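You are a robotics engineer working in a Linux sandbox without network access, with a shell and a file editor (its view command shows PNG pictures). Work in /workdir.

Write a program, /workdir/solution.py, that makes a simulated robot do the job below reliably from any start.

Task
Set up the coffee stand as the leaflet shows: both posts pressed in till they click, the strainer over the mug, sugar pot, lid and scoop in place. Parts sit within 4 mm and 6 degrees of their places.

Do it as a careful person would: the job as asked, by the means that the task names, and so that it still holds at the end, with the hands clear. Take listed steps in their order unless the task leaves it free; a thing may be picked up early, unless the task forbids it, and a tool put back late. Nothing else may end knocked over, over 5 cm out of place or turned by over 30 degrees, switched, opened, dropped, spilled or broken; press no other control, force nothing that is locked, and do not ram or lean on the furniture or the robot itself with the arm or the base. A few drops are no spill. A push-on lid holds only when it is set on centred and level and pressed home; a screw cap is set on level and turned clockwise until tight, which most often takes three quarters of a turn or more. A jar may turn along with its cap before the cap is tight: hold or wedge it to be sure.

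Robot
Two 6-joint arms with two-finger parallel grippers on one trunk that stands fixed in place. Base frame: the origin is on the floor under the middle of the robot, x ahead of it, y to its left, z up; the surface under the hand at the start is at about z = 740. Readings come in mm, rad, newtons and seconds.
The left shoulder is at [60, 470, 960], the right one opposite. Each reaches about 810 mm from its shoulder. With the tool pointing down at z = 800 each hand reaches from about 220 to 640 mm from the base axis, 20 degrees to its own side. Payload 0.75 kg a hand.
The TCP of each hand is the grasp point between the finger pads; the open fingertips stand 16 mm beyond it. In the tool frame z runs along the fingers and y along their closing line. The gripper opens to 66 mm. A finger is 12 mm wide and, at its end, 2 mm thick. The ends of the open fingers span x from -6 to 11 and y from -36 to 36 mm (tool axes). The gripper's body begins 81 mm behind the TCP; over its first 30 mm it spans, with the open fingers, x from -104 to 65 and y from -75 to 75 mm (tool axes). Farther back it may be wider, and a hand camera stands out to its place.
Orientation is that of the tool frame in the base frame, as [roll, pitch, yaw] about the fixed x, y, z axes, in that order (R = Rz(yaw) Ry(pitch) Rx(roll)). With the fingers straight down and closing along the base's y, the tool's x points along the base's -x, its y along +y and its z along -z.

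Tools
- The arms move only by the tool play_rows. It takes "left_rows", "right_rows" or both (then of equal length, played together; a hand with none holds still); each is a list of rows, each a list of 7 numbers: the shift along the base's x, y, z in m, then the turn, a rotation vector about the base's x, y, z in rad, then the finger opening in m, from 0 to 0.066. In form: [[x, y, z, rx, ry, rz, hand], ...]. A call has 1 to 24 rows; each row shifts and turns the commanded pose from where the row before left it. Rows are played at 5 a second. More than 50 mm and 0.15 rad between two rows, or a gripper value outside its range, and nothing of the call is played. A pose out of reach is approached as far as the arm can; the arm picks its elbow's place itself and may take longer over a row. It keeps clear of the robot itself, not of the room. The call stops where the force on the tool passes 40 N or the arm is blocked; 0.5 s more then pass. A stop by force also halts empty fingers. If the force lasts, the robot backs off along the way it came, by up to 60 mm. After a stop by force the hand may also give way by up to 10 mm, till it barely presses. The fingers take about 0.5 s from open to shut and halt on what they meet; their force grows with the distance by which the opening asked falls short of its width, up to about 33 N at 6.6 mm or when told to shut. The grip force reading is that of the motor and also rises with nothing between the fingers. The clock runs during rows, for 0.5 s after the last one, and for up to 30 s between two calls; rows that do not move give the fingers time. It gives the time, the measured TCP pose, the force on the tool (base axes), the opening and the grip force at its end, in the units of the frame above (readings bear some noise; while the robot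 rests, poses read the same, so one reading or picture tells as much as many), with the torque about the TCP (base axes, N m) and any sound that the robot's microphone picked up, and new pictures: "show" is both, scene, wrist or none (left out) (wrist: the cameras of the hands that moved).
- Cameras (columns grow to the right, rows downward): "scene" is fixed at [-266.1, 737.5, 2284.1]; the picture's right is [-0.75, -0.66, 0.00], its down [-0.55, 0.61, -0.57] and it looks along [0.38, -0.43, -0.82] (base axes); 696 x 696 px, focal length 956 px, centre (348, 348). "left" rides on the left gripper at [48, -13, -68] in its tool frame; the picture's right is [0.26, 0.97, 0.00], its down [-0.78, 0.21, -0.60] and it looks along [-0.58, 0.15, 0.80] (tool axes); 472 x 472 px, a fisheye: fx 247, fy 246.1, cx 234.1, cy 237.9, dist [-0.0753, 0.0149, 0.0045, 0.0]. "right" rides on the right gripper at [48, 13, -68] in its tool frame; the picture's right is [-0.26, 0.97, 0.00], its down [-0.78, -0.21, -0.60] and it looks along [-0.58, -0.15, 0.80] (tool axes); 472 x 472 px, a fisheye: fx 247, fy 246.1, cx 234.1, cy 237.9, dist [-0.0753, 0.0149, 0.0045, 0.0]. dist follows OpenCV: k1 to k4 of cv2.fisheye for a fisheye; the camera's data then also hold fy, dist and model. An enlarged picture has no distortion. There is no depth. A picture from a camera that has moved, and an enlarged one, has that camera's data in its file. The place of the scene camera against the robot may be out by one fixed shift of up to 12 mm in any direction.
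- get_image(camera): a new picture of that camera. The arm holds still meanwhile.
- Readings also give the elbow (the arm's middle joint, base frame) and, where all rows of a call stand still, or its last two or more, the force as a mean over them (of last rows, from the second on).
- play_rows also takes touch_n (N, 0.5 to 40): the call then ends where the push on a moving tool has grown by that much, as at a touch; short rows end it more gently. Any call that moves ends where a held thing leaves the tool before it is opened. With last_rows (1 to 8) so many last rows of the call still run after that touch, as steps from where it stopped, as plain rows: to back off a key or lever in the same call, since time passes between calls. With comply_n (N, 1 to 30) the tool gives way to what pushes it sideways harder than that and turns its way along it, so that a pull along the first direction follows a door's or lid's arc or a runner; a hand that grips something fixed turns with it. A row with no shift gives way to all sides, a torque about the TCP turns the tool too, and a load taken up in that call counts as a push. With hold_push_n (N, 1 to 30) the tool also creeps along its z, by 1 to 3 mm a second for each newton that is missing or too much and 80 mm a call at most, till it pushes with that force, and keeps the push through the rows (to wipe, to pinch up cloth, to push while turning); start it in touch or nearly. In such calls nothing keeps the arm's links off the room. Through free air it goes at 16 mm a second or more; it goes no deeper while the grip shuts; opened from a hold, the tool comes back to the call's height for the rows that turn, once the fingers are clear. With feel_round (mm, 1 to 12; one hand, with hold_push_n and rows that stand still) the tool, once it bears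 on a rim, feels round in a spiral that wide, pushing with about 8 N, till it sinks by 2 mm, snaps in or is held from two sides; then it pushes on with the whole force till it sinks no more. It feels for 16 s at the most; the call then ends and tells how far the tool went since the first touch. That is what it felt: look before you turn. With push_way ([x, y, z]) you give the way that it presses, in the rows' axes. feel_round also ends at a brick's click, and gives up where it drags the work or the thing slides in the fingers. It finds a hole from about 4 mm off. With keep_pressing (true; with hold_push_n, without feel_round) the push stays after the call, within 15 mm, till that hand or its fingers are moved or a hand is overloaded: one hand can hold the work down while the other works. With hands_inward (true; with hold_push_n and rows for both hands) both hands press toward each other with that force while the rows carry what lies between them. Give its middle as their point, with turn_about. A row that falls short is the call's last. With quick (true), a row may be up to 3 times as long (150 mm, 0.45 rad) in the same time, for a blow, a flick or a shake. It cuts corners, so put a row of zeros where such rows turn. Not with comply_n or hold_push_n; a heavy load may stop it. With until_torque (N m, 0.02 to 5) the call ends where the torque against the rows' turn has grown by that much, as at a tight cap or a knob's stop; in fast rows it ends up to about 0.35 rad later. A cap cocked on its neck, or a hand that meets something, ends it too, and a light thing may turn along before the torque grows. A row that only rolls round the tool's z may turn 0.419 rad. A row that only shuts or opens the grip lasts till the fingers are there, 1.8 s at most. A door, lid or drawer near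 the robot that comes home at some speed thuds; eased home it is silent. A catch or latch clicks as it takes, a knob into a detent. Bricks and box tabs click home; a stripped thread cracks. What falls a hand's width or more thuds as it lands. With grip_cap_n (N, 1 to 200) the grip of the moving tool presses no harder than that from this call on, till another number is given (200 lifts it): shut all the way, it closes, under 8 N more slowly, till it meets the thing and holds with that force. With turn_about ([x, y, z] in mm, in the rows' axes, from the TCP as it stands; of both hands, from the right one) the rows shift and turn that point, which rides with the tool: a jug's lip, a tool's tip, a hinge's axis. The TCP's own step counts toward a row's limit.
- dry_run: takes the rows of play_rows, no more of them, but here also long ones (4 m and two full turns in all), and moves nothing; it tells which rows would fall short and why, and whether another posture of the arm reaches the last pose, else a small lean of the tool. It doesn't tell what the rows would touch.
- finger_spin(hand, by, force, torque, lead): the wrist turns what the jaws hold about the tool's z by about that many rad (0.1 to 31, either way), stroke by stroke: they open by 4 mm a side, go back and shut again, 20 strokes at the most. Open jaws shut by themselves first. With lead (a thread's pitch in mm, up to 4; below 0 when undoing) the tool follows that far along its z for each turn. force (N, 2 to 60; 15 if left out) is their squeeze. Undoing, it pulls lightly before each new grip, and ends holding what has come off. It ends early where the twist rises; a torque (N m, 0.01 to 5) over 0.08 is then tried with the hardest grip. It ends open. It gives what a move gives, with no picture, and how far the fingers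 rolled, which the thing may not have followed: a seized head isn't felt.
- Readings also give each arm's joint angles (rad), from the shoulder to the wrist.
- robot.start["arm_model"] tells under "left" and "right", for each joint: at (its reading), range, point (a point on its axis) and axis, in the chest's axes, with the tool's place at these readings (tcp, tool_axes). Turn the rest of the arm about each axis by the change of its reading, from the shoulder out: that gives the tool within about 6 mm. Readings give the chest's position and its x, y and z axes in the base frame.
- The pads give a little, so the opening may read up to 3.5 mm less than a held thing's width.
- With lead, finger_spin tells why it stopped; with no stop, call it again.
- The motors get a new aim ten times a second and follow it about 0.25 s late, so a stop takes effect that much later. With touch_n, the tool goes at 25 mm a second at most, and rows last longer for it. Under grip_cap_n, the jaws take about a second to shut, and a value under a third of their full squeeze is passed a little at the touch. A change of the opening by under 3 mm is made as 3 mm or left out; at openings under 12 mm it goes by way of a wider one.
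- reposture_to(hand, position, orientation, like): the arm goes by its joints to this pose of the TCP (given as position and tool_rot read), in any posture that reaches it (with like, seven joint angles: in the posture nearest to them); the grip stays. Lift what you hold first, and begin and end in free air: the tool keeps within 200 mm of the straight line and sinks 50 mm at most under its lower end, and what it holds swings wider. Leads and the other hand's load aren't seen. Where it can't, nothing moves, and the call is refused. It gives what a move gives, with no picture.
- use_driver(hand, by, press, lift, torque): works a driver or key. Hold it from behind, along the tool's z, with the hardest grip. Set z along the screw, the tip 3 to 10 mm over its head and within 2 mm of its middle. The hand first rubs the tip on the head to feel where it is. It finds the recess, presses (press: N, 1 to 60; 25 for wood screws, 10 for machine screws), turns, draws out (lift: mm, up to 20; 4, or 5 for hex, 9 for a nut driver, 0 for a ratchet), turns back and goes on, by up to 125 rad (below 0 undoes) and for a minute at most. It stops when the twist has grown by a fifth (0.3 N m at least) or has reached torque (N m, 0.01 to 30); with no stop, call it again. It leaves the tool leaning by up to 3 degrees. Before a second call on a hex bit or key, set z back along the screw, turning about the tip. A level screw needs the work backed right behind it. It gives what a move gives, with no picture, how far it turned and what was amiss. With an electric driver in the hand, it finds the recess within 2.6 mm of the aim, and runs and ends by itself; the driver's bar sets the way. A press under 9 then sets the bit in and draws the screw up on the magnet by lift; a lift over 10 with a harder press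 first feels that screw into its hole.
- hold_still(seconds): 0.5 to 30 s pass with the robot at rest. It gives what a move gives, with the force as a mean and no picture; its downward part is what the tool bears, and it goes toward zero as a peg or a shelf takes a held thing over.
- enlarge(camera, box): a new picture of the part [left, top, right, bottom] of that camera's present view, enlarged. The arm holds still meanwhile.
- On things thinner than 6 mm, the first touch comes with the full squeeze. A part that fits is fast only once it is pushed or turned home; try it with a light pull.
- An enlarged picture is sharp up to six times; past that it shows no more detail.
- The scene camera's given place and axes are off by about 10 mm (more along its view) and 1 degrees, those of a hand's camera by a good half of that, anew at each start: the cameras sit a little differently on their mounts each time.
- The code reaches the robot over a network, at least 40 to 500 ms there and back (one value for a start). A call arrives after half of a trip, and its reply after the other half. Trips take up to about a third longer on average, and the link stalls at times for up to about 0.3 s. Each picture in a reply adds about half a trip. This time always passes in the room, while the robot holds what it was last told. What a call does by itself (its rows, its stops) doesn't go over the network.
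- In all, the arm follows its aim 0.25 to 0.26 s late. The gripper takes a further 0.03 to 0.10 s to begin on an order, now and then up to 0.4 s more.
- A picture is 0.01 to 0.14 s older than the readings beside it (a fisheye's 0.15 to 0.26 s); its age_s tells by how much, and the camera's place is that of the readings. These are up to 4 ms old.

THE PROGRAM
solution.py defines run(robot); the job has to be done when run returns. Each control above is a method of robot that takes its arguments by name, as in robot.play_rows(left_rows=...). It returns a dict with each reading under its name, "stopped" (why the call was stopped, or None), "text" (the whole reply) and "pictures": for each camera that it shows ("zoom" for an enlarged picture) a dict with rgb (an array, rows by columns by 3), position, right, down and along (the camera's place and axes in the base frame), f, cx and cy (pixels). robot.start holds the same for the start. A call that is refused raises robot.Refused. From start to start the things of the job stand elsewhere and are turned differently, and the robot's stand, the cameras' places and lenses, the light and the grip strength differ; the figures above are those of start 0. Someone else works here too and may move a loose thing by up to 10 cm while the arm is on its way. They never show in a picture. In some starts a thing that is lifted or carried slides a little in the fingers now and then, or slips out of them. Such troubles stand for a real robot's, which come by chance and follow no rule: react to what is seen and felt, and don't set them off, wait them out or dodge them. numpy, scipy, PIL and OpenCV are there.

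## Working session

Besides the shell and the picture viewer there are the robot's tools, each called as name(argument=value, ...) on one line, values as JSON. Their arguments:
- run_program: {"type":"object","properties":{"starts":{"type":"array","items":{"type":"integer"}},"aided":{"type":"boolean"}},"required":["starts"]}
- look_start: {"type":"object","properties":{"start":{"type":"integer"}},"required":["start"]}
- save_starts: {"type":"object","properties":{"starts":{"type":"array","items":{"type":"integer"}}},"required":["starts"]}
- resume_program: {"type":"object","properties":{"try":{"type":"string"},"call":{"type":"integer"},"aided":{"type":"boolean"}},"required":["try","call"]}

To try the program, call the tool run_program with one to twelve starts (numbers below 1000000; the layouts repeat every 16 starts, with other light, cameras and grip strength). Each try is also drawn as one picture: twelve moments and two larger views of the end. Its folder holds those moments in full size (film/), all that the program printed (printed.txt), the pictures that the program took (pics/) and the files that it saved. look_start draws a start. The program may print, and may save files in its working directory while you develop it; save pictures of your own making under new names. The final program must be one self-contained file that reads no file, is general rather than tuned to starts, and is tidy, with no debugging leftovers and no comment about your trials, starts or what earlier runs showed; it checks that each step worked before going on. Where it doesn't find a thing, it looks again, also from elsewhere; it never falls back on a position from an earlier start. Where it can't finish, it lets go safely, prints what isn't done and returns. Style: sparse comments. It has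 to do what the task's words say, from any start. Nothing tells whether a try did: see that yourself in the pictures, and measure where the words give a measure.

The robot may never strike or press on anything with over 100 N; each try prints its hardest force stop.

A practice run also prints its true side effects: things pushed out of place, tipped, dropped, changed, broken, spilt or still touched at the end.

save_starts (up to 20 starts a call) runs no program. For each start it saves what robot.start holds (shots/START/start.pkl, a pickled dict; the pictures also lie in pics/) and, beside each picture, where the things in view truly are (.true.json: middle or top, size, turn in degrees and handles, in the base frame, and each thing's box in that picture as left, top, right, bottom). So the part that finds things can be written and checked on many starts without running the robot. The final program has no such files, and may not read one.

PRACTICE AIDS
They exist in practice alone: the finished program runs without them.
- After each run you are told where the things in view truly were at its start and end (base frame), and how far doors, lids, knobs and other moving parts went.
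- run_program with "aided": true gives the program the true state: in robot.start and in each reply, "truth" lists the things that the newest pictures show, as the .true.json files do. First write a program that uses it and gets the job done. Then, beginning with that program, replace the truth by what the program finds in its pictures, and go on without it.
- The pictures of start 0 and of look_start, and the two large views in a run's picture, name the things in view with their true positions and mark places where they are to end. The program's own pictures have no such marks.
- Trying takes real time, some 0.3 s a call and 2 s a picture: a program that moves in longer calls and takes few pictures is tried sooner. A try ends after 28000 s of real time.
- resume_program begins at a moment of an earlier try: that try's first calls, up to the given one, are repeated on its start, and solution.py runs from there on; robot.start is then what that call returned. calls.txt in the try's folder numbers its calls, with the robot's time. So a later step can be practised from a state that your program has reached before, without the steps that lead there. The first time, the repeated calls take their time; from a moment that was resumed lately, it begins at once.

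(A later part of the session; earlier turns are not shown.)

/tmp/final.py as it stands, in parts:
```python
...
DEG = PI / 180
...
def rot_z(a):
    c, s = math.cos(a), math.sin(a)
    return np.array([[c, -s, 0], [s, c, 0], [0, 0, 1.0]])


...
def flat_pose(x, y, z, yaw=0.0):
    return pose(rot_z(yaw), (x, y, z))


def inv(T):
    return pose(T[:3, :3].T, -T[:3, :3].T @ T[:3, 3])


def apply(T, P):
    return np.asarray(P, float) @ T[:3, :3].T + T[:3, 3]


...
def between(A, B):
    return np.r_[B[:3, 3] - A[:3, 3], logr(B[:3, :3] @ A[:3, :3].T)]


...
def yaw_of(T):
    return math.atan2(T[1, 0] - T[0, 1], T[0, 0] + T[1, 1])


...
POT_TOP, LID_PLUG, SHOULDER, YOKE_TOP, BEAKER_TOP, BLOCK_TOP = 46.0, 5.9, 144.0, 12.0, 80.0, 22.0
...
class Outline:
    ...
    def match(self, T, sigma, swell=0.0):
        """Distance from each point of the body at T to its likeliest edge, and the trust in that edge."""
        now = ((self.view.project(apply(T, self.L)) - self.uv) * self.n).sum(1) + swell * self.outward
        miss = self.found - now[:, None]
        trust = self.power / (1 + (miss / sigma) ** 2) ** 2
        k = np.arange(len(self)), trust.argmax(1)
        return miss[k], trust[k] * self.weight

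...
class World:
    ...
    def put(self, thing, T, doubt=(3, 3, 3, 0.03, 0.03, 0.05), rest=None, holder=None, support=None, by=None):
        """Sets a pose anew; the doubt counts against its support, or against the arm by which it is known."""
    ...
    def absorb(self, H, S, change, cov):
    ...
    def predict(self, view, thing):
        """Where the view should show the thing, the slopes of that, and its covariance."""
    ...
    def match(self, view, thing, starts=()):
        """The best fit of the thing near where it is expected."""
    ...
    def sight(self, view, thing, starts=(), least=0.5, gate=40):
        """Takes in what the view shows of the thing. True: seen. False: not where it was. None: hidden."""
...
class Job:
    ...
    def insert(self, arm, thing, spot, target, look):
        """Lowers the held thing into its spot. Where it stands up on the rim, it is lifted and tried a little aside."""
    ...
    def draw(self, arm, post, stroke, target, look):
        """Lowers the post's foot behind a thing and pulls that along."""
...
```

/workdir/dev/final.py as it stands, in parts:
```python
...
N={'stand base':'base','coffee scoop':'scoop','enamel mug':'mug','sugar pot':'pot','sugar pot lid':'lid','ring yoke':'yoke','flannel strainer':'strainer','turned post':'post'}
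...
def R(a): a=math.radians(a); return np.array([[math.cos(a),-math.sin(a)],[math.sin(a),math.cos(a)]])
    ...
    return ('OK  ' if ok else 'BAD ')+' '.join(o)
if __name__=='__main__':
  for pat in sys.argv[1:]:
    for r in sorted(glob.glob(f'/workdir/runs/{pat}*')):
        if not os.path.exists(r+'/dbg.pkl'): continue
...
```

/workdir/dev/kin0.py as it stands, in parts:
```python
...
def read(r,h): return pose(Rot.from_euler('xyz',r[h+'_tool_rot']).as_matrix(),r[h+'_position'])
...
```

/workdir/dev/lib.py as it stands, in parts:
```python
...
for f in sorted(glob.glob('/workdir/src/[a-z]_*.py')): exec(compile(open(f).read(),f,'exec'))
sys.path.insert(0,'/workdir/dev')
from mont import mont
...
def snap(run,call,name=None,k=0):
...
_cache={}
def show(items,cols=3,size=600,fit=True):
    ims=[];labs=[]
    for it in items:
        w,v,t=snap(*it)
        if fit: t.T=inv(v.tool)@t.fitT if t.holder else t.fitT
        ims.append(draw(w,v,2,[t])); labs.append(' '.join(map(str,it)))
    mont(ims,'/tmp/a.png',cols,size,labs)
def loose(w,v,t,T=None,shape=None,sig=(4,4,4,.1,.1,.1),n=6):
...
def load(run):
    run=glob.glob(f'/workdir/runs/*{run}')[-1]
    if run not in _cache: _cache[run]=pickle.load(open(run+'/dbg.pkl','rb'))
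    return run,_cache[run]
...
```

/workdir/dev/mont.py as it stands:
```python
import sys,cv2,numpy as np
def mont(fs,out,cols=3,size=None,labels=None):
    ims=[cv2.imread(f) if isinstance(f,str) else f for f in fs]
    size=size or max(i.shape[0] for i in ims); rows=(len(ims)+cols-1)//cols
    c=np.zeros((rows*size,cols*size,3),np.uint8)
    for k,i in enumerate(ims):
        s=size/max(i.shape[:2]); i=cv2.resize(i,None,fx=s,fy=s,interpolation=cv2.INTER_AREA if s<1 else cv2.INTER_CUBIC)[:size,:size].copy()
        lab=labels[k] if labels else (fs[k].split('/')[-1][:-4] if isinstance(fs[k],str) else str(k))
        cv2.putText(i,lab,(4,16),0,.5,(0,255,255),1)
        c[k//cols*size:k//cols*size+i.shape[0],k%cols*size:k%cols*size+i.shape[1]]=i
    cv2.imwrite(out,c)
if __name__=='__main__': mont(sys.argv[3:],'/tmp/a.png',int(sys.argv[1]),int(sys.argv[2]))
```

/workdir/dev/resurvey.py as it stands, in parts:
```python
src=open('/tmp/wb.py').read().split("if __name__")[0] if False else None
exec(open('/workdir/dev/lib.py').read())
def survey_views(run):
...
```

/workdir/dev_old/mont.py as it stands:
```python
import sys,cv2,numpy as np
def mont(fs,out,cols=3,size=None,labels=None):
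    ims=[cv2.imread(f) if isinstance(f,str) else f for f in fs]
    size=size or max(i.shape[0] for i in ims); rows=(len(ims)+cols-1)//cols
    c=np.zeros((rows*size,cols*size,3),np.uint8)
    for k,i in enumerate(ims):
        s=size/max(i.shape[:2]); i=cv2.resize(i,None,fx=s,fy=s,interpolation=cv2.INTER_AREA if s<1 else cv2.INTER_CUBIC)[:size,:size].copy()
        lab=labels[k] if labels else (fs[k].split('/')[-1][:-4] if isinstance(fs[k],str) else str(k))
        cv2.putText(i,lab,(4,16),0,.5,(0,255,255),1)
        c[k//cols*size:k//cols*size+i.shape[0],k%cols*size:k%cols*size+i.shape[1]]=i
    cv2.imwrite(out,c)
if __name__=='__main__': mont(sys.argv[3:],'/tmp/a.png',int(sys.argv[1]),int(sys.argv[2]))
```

```bash
cd /workdir; for s in 99 100 111 124 142 96; do echo == $s; grep -n "PLAN strainer" runs/023_start$s/log.txt | tail -1 | cut -c1-150; awk '/PLAN strainer/{n=NR} {l[NR]=$0} END{for(i=n;i<=NR;i++) print l[i]}' runs/023_start$s/log.txt | grep -E "see strainer|centre|seen|entry|down" | sed -E 's/ +/ /g; s/\[ /[/g' | cut -c1-150 | tail -16; done
```

```text
== 99
507: 677.7 #382 PLAN strainer right cost0.9 w11.9 gc0.0 lean47>46 to yoke[457.2  44.5 905.4] [0.0s]
 683.5 #384 see strainer* p384 True q0.90 c27 d[2.3 1. 0. ][-0.2 -0.3 1.6] err[4.9 5.2 -3. ] true[443.0, 60.0, 991.0] yaw-154/-150 tilt3/0
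 683.5 #385 see strainer* p385 True q0.88 c46 d[1.8 1. -3. ][1.8 0.6 1.3] err[5.9 7.2 -4.5] true[443.0, 60.0, 991.0] yaw-154/-149 tilt3/2
 687.1 #387 see strainer* p387 True q0.88 c49 d[0. -0. -0.8][0.4 0.4 -0.1] err[6.9 7.1 -5. ] true[440.0, 58.0, 953.0] yaw-157/-152 tilt5/1
 690.1 #389 see strainer* p389 True q0.80 c39 d[0.1 0. -0.2][0.2 0.1 0.1] err[6.7 6.5 -4.7] true[439.0, 59.0, 914.0] yaw-157/-152 tilt5/0
 694.2 #392 see strainer* p392 True q0.82 c37 d[-0. -0. -0.2][0.2 0.1 0. ] err[6.2 6.1 -5.2] true[439.0, 59.0, 909.0] yaw-157/-152 tilt6/0
 698.8 #394 entry -3.8 [1.1 0.8] [-0.3 -3.8 3. ]
 701.2 #395 down 5.1 [3.2 2.7 3.7]
 703.1 #397 see strainer* p397 True q0.85 c32 d[-0. -0. -0.][0.1 -0. 0. ] err[6.5 6.1 -4.5] true[442.0, 60.0, 890.0] yaw-156/-151 tilt7/1
 703.1 #397 centre [3.3 1.2 4.1] [3. 3.1 3.3]
 709.2 #401 see strainer* p401 True q0.89 c21 d[0. 0. -0.2][0.2 -0.1 0. ] err[5.4 5.1 -3.1] true[441.0, 59.0, 888.0] yaw-153/-150 tilt6/3
 709.2 #401 centre [1.4 0.2 4. ] [2. 0.4 3.9]
 710.8 #403 see strainer* p403 True q0.95 c19 d[0. 0. -0.2][0.2 -0.1 0.1] err[5. 5. -3.1] true[441.0, 59.0, 888.0] yaw-152/-149 tilt6/3
 710.8 #403 seen [1.1 0.2 3.9 -2.3 -1.6 2.7]
 715.9 #406 see strainer p406 True q0.89 c133 d[-2.4 -1.3 0.9][0.2 0. 2.2] err[3.5 2.1 -0.5] true[441.0, 62.0, 883.0] yaw-151/-151 tilt0/0
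 726.6 #410 see strainer p410 True q0.90 c57 d[0.1 1. 0.3][-0.3 -0.2 -0.6] err[4.8 3.6 -0.1] true[441.0, 62.0, 883.0] yaw-151/-151 tilt0/0
 737.0 #414 see strainer p414 True q0.84 c79 d[0.6 -0.2 -0.4][-0.1 0.1 -0.3] err[5. 3.9 -1.2] true[441.0, 62.0, 883.0] yaw-151/-152 tilt0/0
== 100
802:1240.9 #666 PLAN strainer left cost0.6 w11.9 gc0.0 lean46>46 to yoke[538.5  73.8 905.9] [0.0s]
1269.1 #680 see strainer* p680 False q0.46 c121 d[0. 0. 0.][0. 0. 0.] err[-4.8 9. -0.8] true[542.0, 87.0, 884.0] yaw-176/-174 tilt4/0
1269.1 #680 see strainer* p680 True q0.52 c123 d[0.6 5.8 0.9][-0.2 1.7 2.3] err[-5.9 14.6 0.1] true[542.0, 87.0, 884.0] yaw-176/-172 tilt4/2
1269.1 #680 centre [1.9 6.9 2. ] [-0.9 1.3 3.8]
1276.9 #684 see strainer* p684 False q0.45 c124 d[0. 0. 0.][0. 0. 0.] err[-6. 15. 0.1] true[543.0, 81.0, 886.0] yaw-176/-173 tilt5/1
1276.9 #684 see strainer* p684 False q0.50 c123 d[0. 0. 0.][0. 0. 0.] err[-6. 15. 0.1] true[543.0, 81.0, 886.0] yaw-176/-173 tilt5/1
1276.9 #684 see strainer* p684 True q0.52 c125 d[-0.4 2.3 0.3][-0.7 -0.2 0.3] err[-6.5 17. 0. ] true[543.0, 81.0, 886.0] yaw-176/-172 tilt5/2
1276.9 #684 centre [1.1 7.8 2.5] [-3.4 4.5 3.1]
1285.3 #688 see strainer* p688 False q0.45 c121 d[0. 0. 0.][0. 0. 0.] err[-5.5 17.1 -0.7] true[543.0, 71.0, 889.0] yaw-177/-173 tilt6/2
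1285.3 #688 see strainer* p688 False q0.48 c122 d[0. 0. 0.][0. 0. 0.] err[-5.5 17.1 -0.7] true[543.0, 71.0, 889.0] yaw-177/-173 tilt6/2
1285.3 #688 see strainer* p688 True q0.52 c122 d[0.2 -3. -0.4][-0.4 -1.2 -0.4] err[-4.7 13.9 -1.3] true[543.0, 71.0, 889.0] yaw-177/-173 tilt6/3
1285.3 #688 centre [1.8 -6.9 5.8] [-2.2 3.5 4.3]
1294.4 #693 see strainer* p693 True q0.50 c129 d[0. 0.1 -0.1][0.1 0.2 0. ] err[-4.9 14.3 -1.2] true[542.0, 77.0, 887.0] yaw-176/-173 tilt5/2
1294.4 #693 seen [1. 3.6 2.2 -2.4 0.1 2.2]
1300.2 #696 see strainer p696 True q0.81 c281 d[-1.1 -0.6 1.2][-0.2 0.2 -1.4] err[-2.3 3.7 -0.2] true[539.0, 93.0, 883.0] yaw-175/-175 tilt0/0
1305.5 #698 see strainer p698 True q0.96 c119 d[0.8 1. -1. ][-0.5 -0. -0.3] err[-0.8 5.4 -1. ] true[539.0, 93.0, 883.0] yaw-175/-175 tilt0/0
1315.6 #702 see strainer p702 True q0.93 c97 d[0.5 1.3 0.7][-0.3 0.1 -0.3] err[0.3 6.5 -0.7] true[539.0, 93.0, 883.0] yaw-175/-175 tilt0/0
== 111
544: 781.7 #386 PLAN strainer left cost0.0 w11.9 gc0.0 lean9>9 to yoke[445.8  44.8 906.3] [0.0s]
 823.2 #415 see strainer p415 True q0.85 c48 d[1. 1. -0.2][-0.4 -0.4 0.5] err[3.7 3.4 -0.2] true[439.0, 63.0, 883.0] yaw-167/-167 tilt0/0
 833.4 #419 see strainer p419 True q0.73 c80 d[0.5 0.2 0. ][-0. -0. -0.4] err[4.5 3.6 -0.5] true[439.0, 63.0, 883.0] yaw-167/-167 tilt0/0
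 843.6 #423 see strainer p423 True q0.86 c47 d[0. -0.1 -0. ][-0.1 0.1 0.6] err[4.2 3.8 -0.7] true[439.0, 63.0, 883.0] yaw-167/-167 tilt0/0
 855.6 #427 see strainer p427 True q0.74 c69 d[0.1 0.1 0.2][0.3 0. -0.9] err[4.7 3.7 -0.9] true[439.0, 63.0, 883.0] yaw-167/-167 tilt0/0
 875.0 #432 see strainer p432 True q0.85 c45 d[-1.5 -0.9 0. ][0. 0. -0.6] err[3.5 2.6 -0.6] true[439.0, 63.0, 883.0] yaw-167/-168 tilt0/0
 896.9 #440 see strainer p440 True q0.87 c60 d[0.4 0.1 0. ][-0.1 0.1 0.7] err[3.7 2.6 -0.9] true[439.0, 63.0, 883.0] yaw-167/-167 tilt0/0
1042.7 #488 ===== mug the mug is nowhere to be seen
1054.1 #492 see strainer p492 True q0.86 c42 d[0.4 0.9 0.4][-0.3 -0.3 0.4] err[3.7 3.5 -0.7] true[439.0, 63.0, 883.0] yaw-167/-167 tilt0/0
1064.6 #496 see strainer p496 True q0.74 c78 d[0.3 0. 0.2][0.3 -0.1 -0.3] err[4.6 3.7 -0.6] true[439.0, 63.0, 883.0] yaw-167/-167 tilt0/0
1067.1 #498 see strainer p498 True q0.72 c70 d[-0.1 0. 0.2][-0.1 0. -0.1] err[4.4 3.4 -0.9] true[439.0, 63.0, 883.0] yaw-167/-167 tilt0/0
1088.8 #503 see strainer p503 True q0.91 c49 d[-0.2 -0.2 0.1][-0.1 -0. 0.6] err[3.9 3.5 -0.7] true[439.0, 63.0, 883.0] yaw-167/-167 tilt0/0
1104.0 #506 see strainer p506 True q0.83 c44 d[-1.2 -0.8 0. ][0.4 0.1 -0.6] err[3.1 2.3 -0.7] true[439.0, 63.0, 883.0] yaw-167/-167 tilt0/0
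1153.1 #516 see strainer p516 True q0.86 c58 d[0.4 0.2 0.1][-0.2 0.2 0.2] err[3.4 2.3 -0.9] true[439.0, 63.0, 883.0] yaw-167/-167 tilt0/0
1313.5 #566 ===== mug the mug is nowhere to be seen
1345.0 #570 see strainer p570 True q0.88 c50 d[0.4 0.7 0.4][-0.2 -0.4 0.4] err[3.6 3.2 -0.5] true[439.0, 63.0, 883.0] yaw-167/-167 tilt0/0
1355.3 #574 see strainer p574 True q0.76 c78 d[0.3 0.1 0.1][0.2 0. -0.6] err[4.5 3.6 -0.5] true[439.0, 63.0, 883.0] yaw-167/-167 tilt0/0
== 124
487: 744.1 #365 PLAN strainer right cost0.6 w11.9 gc0.0 lean38>38 to yoke[479.3 -87.9 905.4] [0.0s]
 753.4 #368 see strainer* p368 True q0.90 c86 d[-0. 0. -0.1][0. 0. -0.] err[1. 3.9 1.1] true[492.0, -71.0, 986.0] yaw151/152 tilt1/1
 753.4 #369 see strainer* p369 True q0.89 c98 d[0. -0.1 0. ][0.1 0.1 0.1] err[0.8 3.8 1.1] true[492.0, -71.0, 986.0] yaw151/152 tilt1/1
 759.0 #372 see strainer* p372 True q0.91 c99 d[0. -0.1 -0. ][0.1 0.1 0.1] err[1.1 3.3 1.2] true[490.0, -69.0, 951.0] yaw151/152 tilt1/0
 762.3 #374 see strainer* p374 True q0.91 c58 d[0. -0.1 -0. ][0.1 0. 0.1] err[0.4 2.7 0.9] true[491.0, -69.0, 910.0] yaw151/152 tilt1/0
 766.9 #377 see strainer* p377 True q0.89 c59 d[0. -0. -0.][0.1 0. 0. ] err[1.7 2.3 1.1] true[488.0, -68.0, 903.0] yaw152/152 tilt1/1
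 769.8 #378 entry -4.0 [1.1 0.3] [-7.8 -5.6 -0.8]
 772.4 #379 down 0.5 [1.9 0.8 4.2]
 772.4 #380 see strainer* p380 True q0.89 c57 d[0. -0.1 0.4][-0.3 0.1 0.1] err[1.9 3.4 0.2] true[490.0, -67.0, 882.0] yaw152/152 tilt2/0
 772.4 #380 centre [1.7 0.8 0.9] [1.9 0.8 4.2]
 779.2 #384 see strainer* p384 True q0.91 c56 d[0. -0. 0.4][-0.3 0.1 0. ] err[1.6 3. 0.9] true[489.0, -67.0, 882.0] yaw152/152 tilt3/1
 779.2 #384 centre [0.6 0.2 1.2] [-8.9 -5.7 -0.1]
 781.1 #386 see strainer* p386 True q0.91 c56 d[0. -0. 0.3][-0.3 0.1 0. ] err[2.2 2.5 0.7] true[488.0, -66.0, 883.0] yaw152/153 tilt3/1
 781.1 #386 seen [0.2 1.1 1.9 -0.4 1.1 0.9]
 786.7 #389 see strainer p389 True q0.88 c183 d[0.1 1.3 0.6][0.6 -0.4 0.3] err[2.1 3.3 0.3] true[489.0, -66.0, 883.0] yaw153/152 tilt0/1
 797.6 #393 see strainer p393 True q0.93 c93 d[0.9 -0.5 0.4][-0.3 0.3 -0.3] err[2.3 1.9 -0.6] true[489.0, -66.0, 883.0] yaw153/152 tilt0/0
 808.2 #397 see strainer p397 True q0.91 c67 d[-0.5 0.9 -0.3][0.2 -0.4 0. ] err[1.5 3. -1.2] true[489.0, -66.0, 883.0] yaw153/152 tilt0/0
== 142
395: 596.7 #309 PLAN strainer right cost0.6 w11.9 gc0.0 lean37>38 to yoke[412.6 159.6 905.8] [0.0s]
 616.0 #320 see strainer* p320 True q0.85 c100 d[-0. -0. -0.][-0. -0. 0.] err[-1.1 1.4 1. ] true[410.0, 134.0, 905.0] yaw-12/-12 tilt3/0
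 619.0 #321 entry 0.1 [1.3 1.2] [0.3 -0.1 2.1]
 621.2 #323 see strainer* p323 True q0.82 c100 d[-0. -0. -0.][-0. -0. 0.] err[-0.5 1.1 0.4] true[410.0, 135.0, 908.0] yaw-12/-12 tilt3/0
 625.7 #326 see strainer* p326 True q0.88 c99 d[-0. -0. -0.][-0. 0. 0.] err[-1.4 0.9 0.3] true[409.0, 134.0, 905.0] yaw-12/-12 tilt3/1
 628.6 #327 entry 0.1 [-0.1 1.7] [0.6 0.8 2.6]
 632.8 #330 see strainer* p330 True q0.80 c108 d[-0. 0.1 -0. ][-0. 0. 0.] err[-1.7 1. 0.3] true[409.0, 133.0, 912.0] yaw-12/-12 tilt3/0
 637.5 #333 see strainer* p333 True q0.85 c100 d[-0. -0. -0.1][-0.1 0. -0. ] err[-1.7 1.2 0.5] true[410.0, 132.0, 904.0] yaw-12/-12 tilt2/1
 642.0 #335 entry -3.6 [-0.4 -0.6] [-4.4 -7.9 -0.7]
 644.6 #336 down 2.1 [0.3 0.2 3.8]
 644.6 #337 see strainer* p337 True q0.72 c125 d[-0. -0. 0.][-0. 0. 0.] err[-1.2 1.6 -0.2] true[409.0, 135.0, 884.0] yaw-12/-12 tilt3/0
 644.6 #337 centre [-0.2 0.3 2.1] [0.3 0.2 3.8]
 646.8 #339 see strainer* p339 True q0.71 c128 d[-0.1 0. 0.3][0.2 -0. 0.1] err[-1.5 1.4 0.6] true[409.0, 135.0, 883.0] yaw-12/-12 tilt3/1
 646.8 #339 seen [-0.4 0. 1.9 0.6 0.3 0.1]
 652.7 #342 see strainer p342 True q0.79 c214 d[-0.2 1.7 0.9][0. 0.1 0.4] err[0.4 3.3 -0.1] true[408.0, 134.0, 883.0] yaw-12/-11 tilt0/0
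 663.9 #346 see strainer p346 True q0.97 c133 d[-0.7 -1.8 -0.4][0.3 0.5 0.4] err[-0.7 2.3 -0.5] true[408.0, 134.0, 883.0] yaw-12/-11 tilt0/0
 674.3 #350 see strainer p350 None q0.53 c8 d[-0. -0. -0.2][0.2 -0.5 -0. ] err[-0.6 2.7 -1.1] true[408.0, 134.0, 883.0] yaw-12/-11 tilt0/0
== 96
457: 615.6 #356 PLAN strainer right cost0.3 w11.9 gc0.0 lean10>10 to yoke[300.3  78.7 905.9] [0.0s]
 621.2 #358 see strainer* p358 True q0.88 c39 d[0.9 0.3 -0.1][-1.6 3.4 -0.3] err[1.6 3.3 -0.2] true[280.0, 63.0, 988.0] yaw-59/-58 tilt4/4
 621.2 #359 see strainer* p359 True q0.80 c100 d[-0.1 -0.5 0.2][0.1 0.2 -0.3] err[0.5 1.9 -0.3] true[280.0, 63.0, 988.0] yaw-59/-59 tilt4/4
 625.0 #361 see strainer* p361 True q0.79 c91 d[-0. -0.1 0.1][0.1 0.1 -0.1] err[0.2 2. 0.3] true[282.0, 65.0, 950.0] yaw-58/-58 tilt0/0
 628.1 #363 see strainer* p363 True q0.74 c73 d[-0. -0.1 0.1][-0. 0. -0.] err[-0.1 2.3 0.9] true[282.0, 65.0, 911.0] yaw-58/-58 tilt0/0
 632.5 #366 see strainer* p366 True q0.84 c69 d[-0. -0. 0.1][0. 0. -0.] err[0.5 2.2 1.3] true[281.0, 65.0, 901.0] yaw-59/-58 tilt1/0
 636.7 #368 entry -3.6 [0.6 0.9] [-1.8 -5.2 0.1]
 639.1 #369 down -1.0 [-0.6 3. 7.1]
 639.1 #370 see strainer* p370 True q0.87 c58 d[-0. -0.8 3.6][1.9 -2.3 -0.9] err[-0.7 1.7 1. ] true[283.0, 68.0, 882.0] yaw-59/-59 tilt3/3
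 639.1 #370 centre [-0.5 -0. 2. ] [-0.6 3. 7.1]
 640.8 #372 see strainer* p372 True q0.86 c64 d[0. -0.1 0.2][0.1 -0.1 -0. ] err[-1.2 2. 1.3] true[283.0, 66.0, 882.0] yaw-59/-59 tilt3/3
 640.8 #372 seen [-0.9 -1.6 2.3 1.4 -2.2 -1. ]
 645.7 #375 see strainer p375 True q0.92 c156 d[1.3 1.5 1. ][-0.1 0.1 0.7] err[-0. 2. 0.] true[282.0, 66.0, 883.0] yaw-59/-59 tilt0/0
 655.7 #379 see strainer p379 True q0.99 c158 d[-0.6 -0.5 -0.3][0.5 -0.7 0.2] err[-1.1 0.2 -0.3] true[282.0, 66.0, 883.0] yaw-59/-58 tilt0/0
 665.5 #383 see strainer p383 True q0.89 c85 d[-0. 1. -0.][0. 0.1 -0. ] err[-1. 2.1 -0.7] true[282.0, 66.0, 883.0] yaw-59/-59 tilt0/1
```

```bash
cd /workdir; export OMP_NUM_THREADS=1 OPENBLAS_NUM_THREADS=1; cat > /tmp/after.py <<'E'
import sys; sys.path.insert(0,'/workdir/dev')
exec(open('/workdir/dev/lib.py').read())
import final as F
E=[]
for pat in sys.argv[1:]:
  for r in sorted(glob.glob(f'/workdir/runs/{pat}*')):
    run=r.split('/')[-1]; S=load(run)[1]; tr={}
    for n,k,rep,p in S['replies']:
        for t in rep.get('truth') or []:
            if t['name'] in F.N: tr[F.N[t['name']]]=(t['centre'],t['yaw'])
    b=tr['base']; c,yaw=tr['strainer']
    true=F.R(-b[1])@(np.array(c[:2])-F.R(yaw)@(0,-24)-np.array(tr['yoke'][0][:2]))
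    sn=[s for s in S['snaps'] if s[1]=='strainer']
    last=max(i for i,s in enumerate(sn) if s[7]['things']['strainer'][2])
    o=[]
    for s in sn[last+1:last+4]:
        w,v,t=snap(run,s[0],'strainer')
        if t.T is None or t.support is None: continue
        cur=(inv(w.yoke.T)@t.T)[:2,3]
        w.sight(v,w.yoke)
        w.put(t,flat_pose(*apply(w.yoke.T,YOKE_TOP*Z),yaw_of(t.T)),(2.5,2.5,0.3,0.006,0.006,0.04),support=w.yoke)
        fit=w.match(v,t); T,H,S_=w.predict(v,t)
        if fit.cover<12: o.append('  none'); continue
        w.absorb(H,S_,between(T,fit.T),fit.cov)
        e=rot_z(-yaw_of(w.base.T))[:2,:2]@(t.T-w.yoke.T)[:2,3]
        o.append(f'{e.round(1)} q{fit.quality:.2f} c{fit.cover:.0f} yq{w.yoke.quality:.2f}'); E.append((len(o),e-true,fit.quality))
    print(run,true.round(1),*o,sep=' | '); _cache.clear()
for k in (1,2,3):
    e=np.array([x[1] for x in E if x[0]==k]); print(k,len(e),e.mean(0),e.std(0),np.abs(e).max(0))
E
python3 /tmp/after.py 023 022 019
```

```text
023_start100 | [ 0.6 -3.2] | [-0.4  0.6] q0.80 c280 yq0.94 | [-1.3 -1.8] q0.96 c119 yq0.97 | [-2.9 -3.5] q0.93 c97 yq0.93
023_start103 | [-0.6 -0.2] | [-1.1  1.9] q0.88 c186 yq0.87 | [-1.3 -0.5] q0.95 c98 yq0.94 | [-2.1 -2.7] q0.89 c93 yq0.91
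023_start107 | [-0.8 -1.2] | [-0.8  0.4] q0.87 c186 yq0.97 | [-2.1 -1.6] q0.93 c99 yq0.89 | [-3.8 -4. ] q0.93 c18 yq0.99
023_start111 | [-0.1  1.4] | [-0.1  2.5] q0.91 c131 yq0.76 | [-2.2  1.4] q0.86 c48 yq0.91 | [-2.4  1.2] q0.74 c80 yq0.94
023_start124 | [ 0.7 -1.5] | [ 0.8 -2.5] q0.87 c183 yq0.74 | [-1.6 -2.5] q0.93 c94 yq0.96 | [ 0.6 -3.2] q0.91 c67 yq0.97
023_start142 | [-0.9 -0.7] | [-0.6  2.7] q0.78 c212 yq0.98 | [-1.3 -0.4] q0.97 c133 yq0.95 |   none
023_start96 | [ 0.3 -0.7] | [0.4 1.2] q0.90 c155 yq0.70 | [ 0.6 -0.2] q0.99 c158 yq0.94 | [-0.7  0.4] q0.89 c85 yq0.92
023_start97 | [-0.5 -0.2] | [0.1 1.9] q0.91 c138 yq0.73 | [0.6 0.6] q0.89 c139 yq0.94 | [0.6 0.8] q0.87 c137 yq0.94
023_start98 | [1.5 0.4] | [0.  1.7] q0.90 c171 yq0.74 | [1.1 0.9] q0.96 c143 yq0.96 | [-1.6  1.3] q0.85 c82 yq0.94
023_start99 | [ 2.6 -0.2] | [1.6 0.8] q0.89 c133 yq0.90 | [-0.2 -0.3] q0.92 c56 yq0.95 | [0.1 0.3] q0.84 c79 yq0.92
022_start126 | [-0.7  0.3] | [0.8 4.3] q0.78 c220 yq0.92 | [-0.2  0.9] q0.98 c121 yq0.96 |   none
022_start142 | [3.5 0.1] | [3.3 2.8] q0.78 c211 yq0.93 | [2.6 0.8] q0.96 c200 yq0.99 | [ 2.7 -0. ] q0.98 c140 yq0.92
022_start80 | [-0.8  2. ] | [-0.6  2.7] q0.87 c176 yq0.86 | [-0.5  2.2] q0.98 c153 yq0.93 | [-1.9  2.6] q0.90 c79 yq0.90
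022_start82 | [-0.5  1.3] | [-1.9  3.3] q0.90 c178 yq0.89 | [-1.   2.5] q0.83 c136 yq0.96 | [-3.6  3. ] q0.86 c80 yq0.94
022_start85 | [-0.2  2. ] | [-0.3  3.2] q0.92 c157 yq0.84 | [0.6 5.4] q0.79 c128 yq0.95 | [-1.2  4.6] q0.90 c49 yq0.91
022_start86 | [-0.1 -0.2] | [0.9 0.2] q0.83 c142 yq0.56 | [ 1.1 -2.5] q0.84 c42 yq0.96 | [ 2.9 -1.9] q0.83 c132 yq0.87
022_start88 | [ 1.7 -0.7] | [ 1.4 -1.9] q0.86 c120 yq0.88 | [-0.7 -1.6] q0.90 c98 yq0.93 | [-0.7 -2. ] q0.88 c65 yq0.96
022_start89 | [-2.2 -0.3] | [-1.2  1. ] q0.82 c130 yq0.71 | [ 0.6 -0.3] q0.92 c134 yq0.84 | [0.7 0.1] q0.87 c107 yq0.89
022_start91 | [-0.3 -0.1] | [0.3 0.7] q0.87 c181 yq0.93 | [-0.8 -1.3] q0.98 c95 yq0.89 | [-2.8 -3.9] q0.79 c35 yq0.98
022_start93 | [-0.8  1.9] | [-0.2  3.1] q0.92 c168 yq0.81 | [-1.4  3.6] q0.80 c44 yq0.94 | [-2.9  3.9] q0.67 c59 yq0.97
019_start65 | [-1.6  0.7] | [-1.   2.3] q0.89 c145 yq0.77 | [-0.7  1.2] q0.95 c152 yq0.92 | [-0.6  1.5] q0.90 c132 yq0.96
019_start66 | [-1.3 -1.5] | [-1.3  0.3] q0.92 c178 yq0.73 | [-0.6 -0.4] q0.96 c143 yq0.96 | [-3.2 -0.2] q0.87 c74 yq0.93
019_start67 | [-0.1  0.3] | [-0.7  1.4] q0.95 c179 yq0.86 | [-2.5  0.2] q0.92 c52 yq0.95 | [-2.9  0.9] q0.91 c79 yq0.94
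019_start68 | [-1.  -1.1] | [-2.2  3.3] q0.77 c205 yq0.96 | [-3.   0.2] q0.94 c123 yq0.97 | [-5.  -1.5] q0.90 c96 yq0.91
019_start70 | [-2.8  0.3] | [-2.4  0.3] q0.88 c145 yq0.89 | [-1.9 -1.7] q0.93 c37 yq0.99 | [ 0.3 -1.2] q0.83 c132 yq0.90
019_start71 | [-1.5 -0.5] | [-1.9  0.4] q0.83 c163 yq0.95 | [-2.9 -0.4] q0.80 c99 yq0.93 | [-4.  -2.3] q0.84 c95 yq0.88
019_start72 | [0.7 1.2] | [0.1 0.4] q0.94 c141 yq0.97 | [-1.7  0.8] q0.88 c100 yq0.89 | [-1.8  0.4] q0.92 c69 yq0.96
019_start74 | [0.6 2.4] | [1.  1.5] q0.89 c132 yq0.86 | [1.4 1.6] q0.92 c120 yq0.96 | [3.5 2.1] q0.93 c79 yq0.92
019_start76 | [1.9 2.6] | [1.6 0.6] q0.86 c169 yq0.92 | [-1.3  1.2] q0.85 c93 yq0.90 | [1.2 0.6] q0.97 c74 yq0.99
019_start77 | [-1.6 -2.1] | [-1.3 -1. ] q0.97 c161 yq0.95 | [-2.8  0. ] q0.91 c43 yq0.95 | [-4.6  2.2] q0.70 c43 yq1.00
019_start78 | [ 0.1 -0.5] | [1.1 1.8] q0.81 c193 yq0.98 | [ 0.4 -0.7] q0.98 c153 yq0.94 |   none
019_start79 | [ 0.2 -1.7] | [1.  0.1] q0.83 c200 yq0.85 | [-2.1 -2.1] q0.85 c42 yq0.84 | [-1.7 -2.3] q0.88 c84 yq0.96
1 32 [0.02 1.29] [0.72 1.46] [1.49 4.34]
2 32 [-0.65  0.15] [1.42 1.16] [3.19 3.46]
3 29 [-1.21 -0.16] [2.04 1.7 ] [3.93 4.29]
```

```bash
cd /workdir; export OMP_NUM_THREADS=1 OPENBLAS_NUM_THREADS=1; cat > /tmp/after2.py <<'E'
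import sys; sys.path.insert(0,'/workdir/dev')
exec(open('/workdir/dev/lib.py').read())
import final as F
def truepose(run,k):
    S=load(run)[1]; tr={}
    for n,_,rep,p in S['replies']:
        for t in rep.get('truth') or []:
            if t['name'] in F.N: tr[F.N[t['name']]]=(t['centre'],t['yaw'])
    b=tr['base']; c,yaw=tr['strainer']
    true=F.R(-b[1])@(np.array(c[:2])-F.R(yaw)@(0,-24)-np.array(tr['yoke'][0][:2]))
    sn=[s for s in S['snaps'] if s[1]=='strainer']
    last=max(i for i,s in enumerate(sn) if s[7]['things']['strainer'][2])
    if last+k>=len(sn): return None
    w,v,t=snap(run,sn[last+k][0],'strainer')
    if t.T is None or t.support is None: return None
    w.sight(v,w.yoke)
    w.put(t,flat_pose(*(apply(w.yoke.T,YOKE_TOP*Z)+rot_z(yaw_of(w.base.T))@np.r_[true,0]),yaw_of(w.base.T)+(yaw-b[1])*DEG),(2.5,2.5,0.3,0.006,0.006,0.04),support=w.yoke)
    return w,v,t
if __name__=='__main__':
  ims=[];labs=[]
  for run,k in [('022_start126',1),('019_start68',1),('023_start96',2),('019_start68',3)]:
    w,v,t=truepose(run,k); ims.append(draw(w,v,2,[t,w.yoke])); labs.append(run)
  mont(ims,'/tmp/a.png',2,900,labs)
E
python3 /tmp/after2.py
```

```text
(no output)
```

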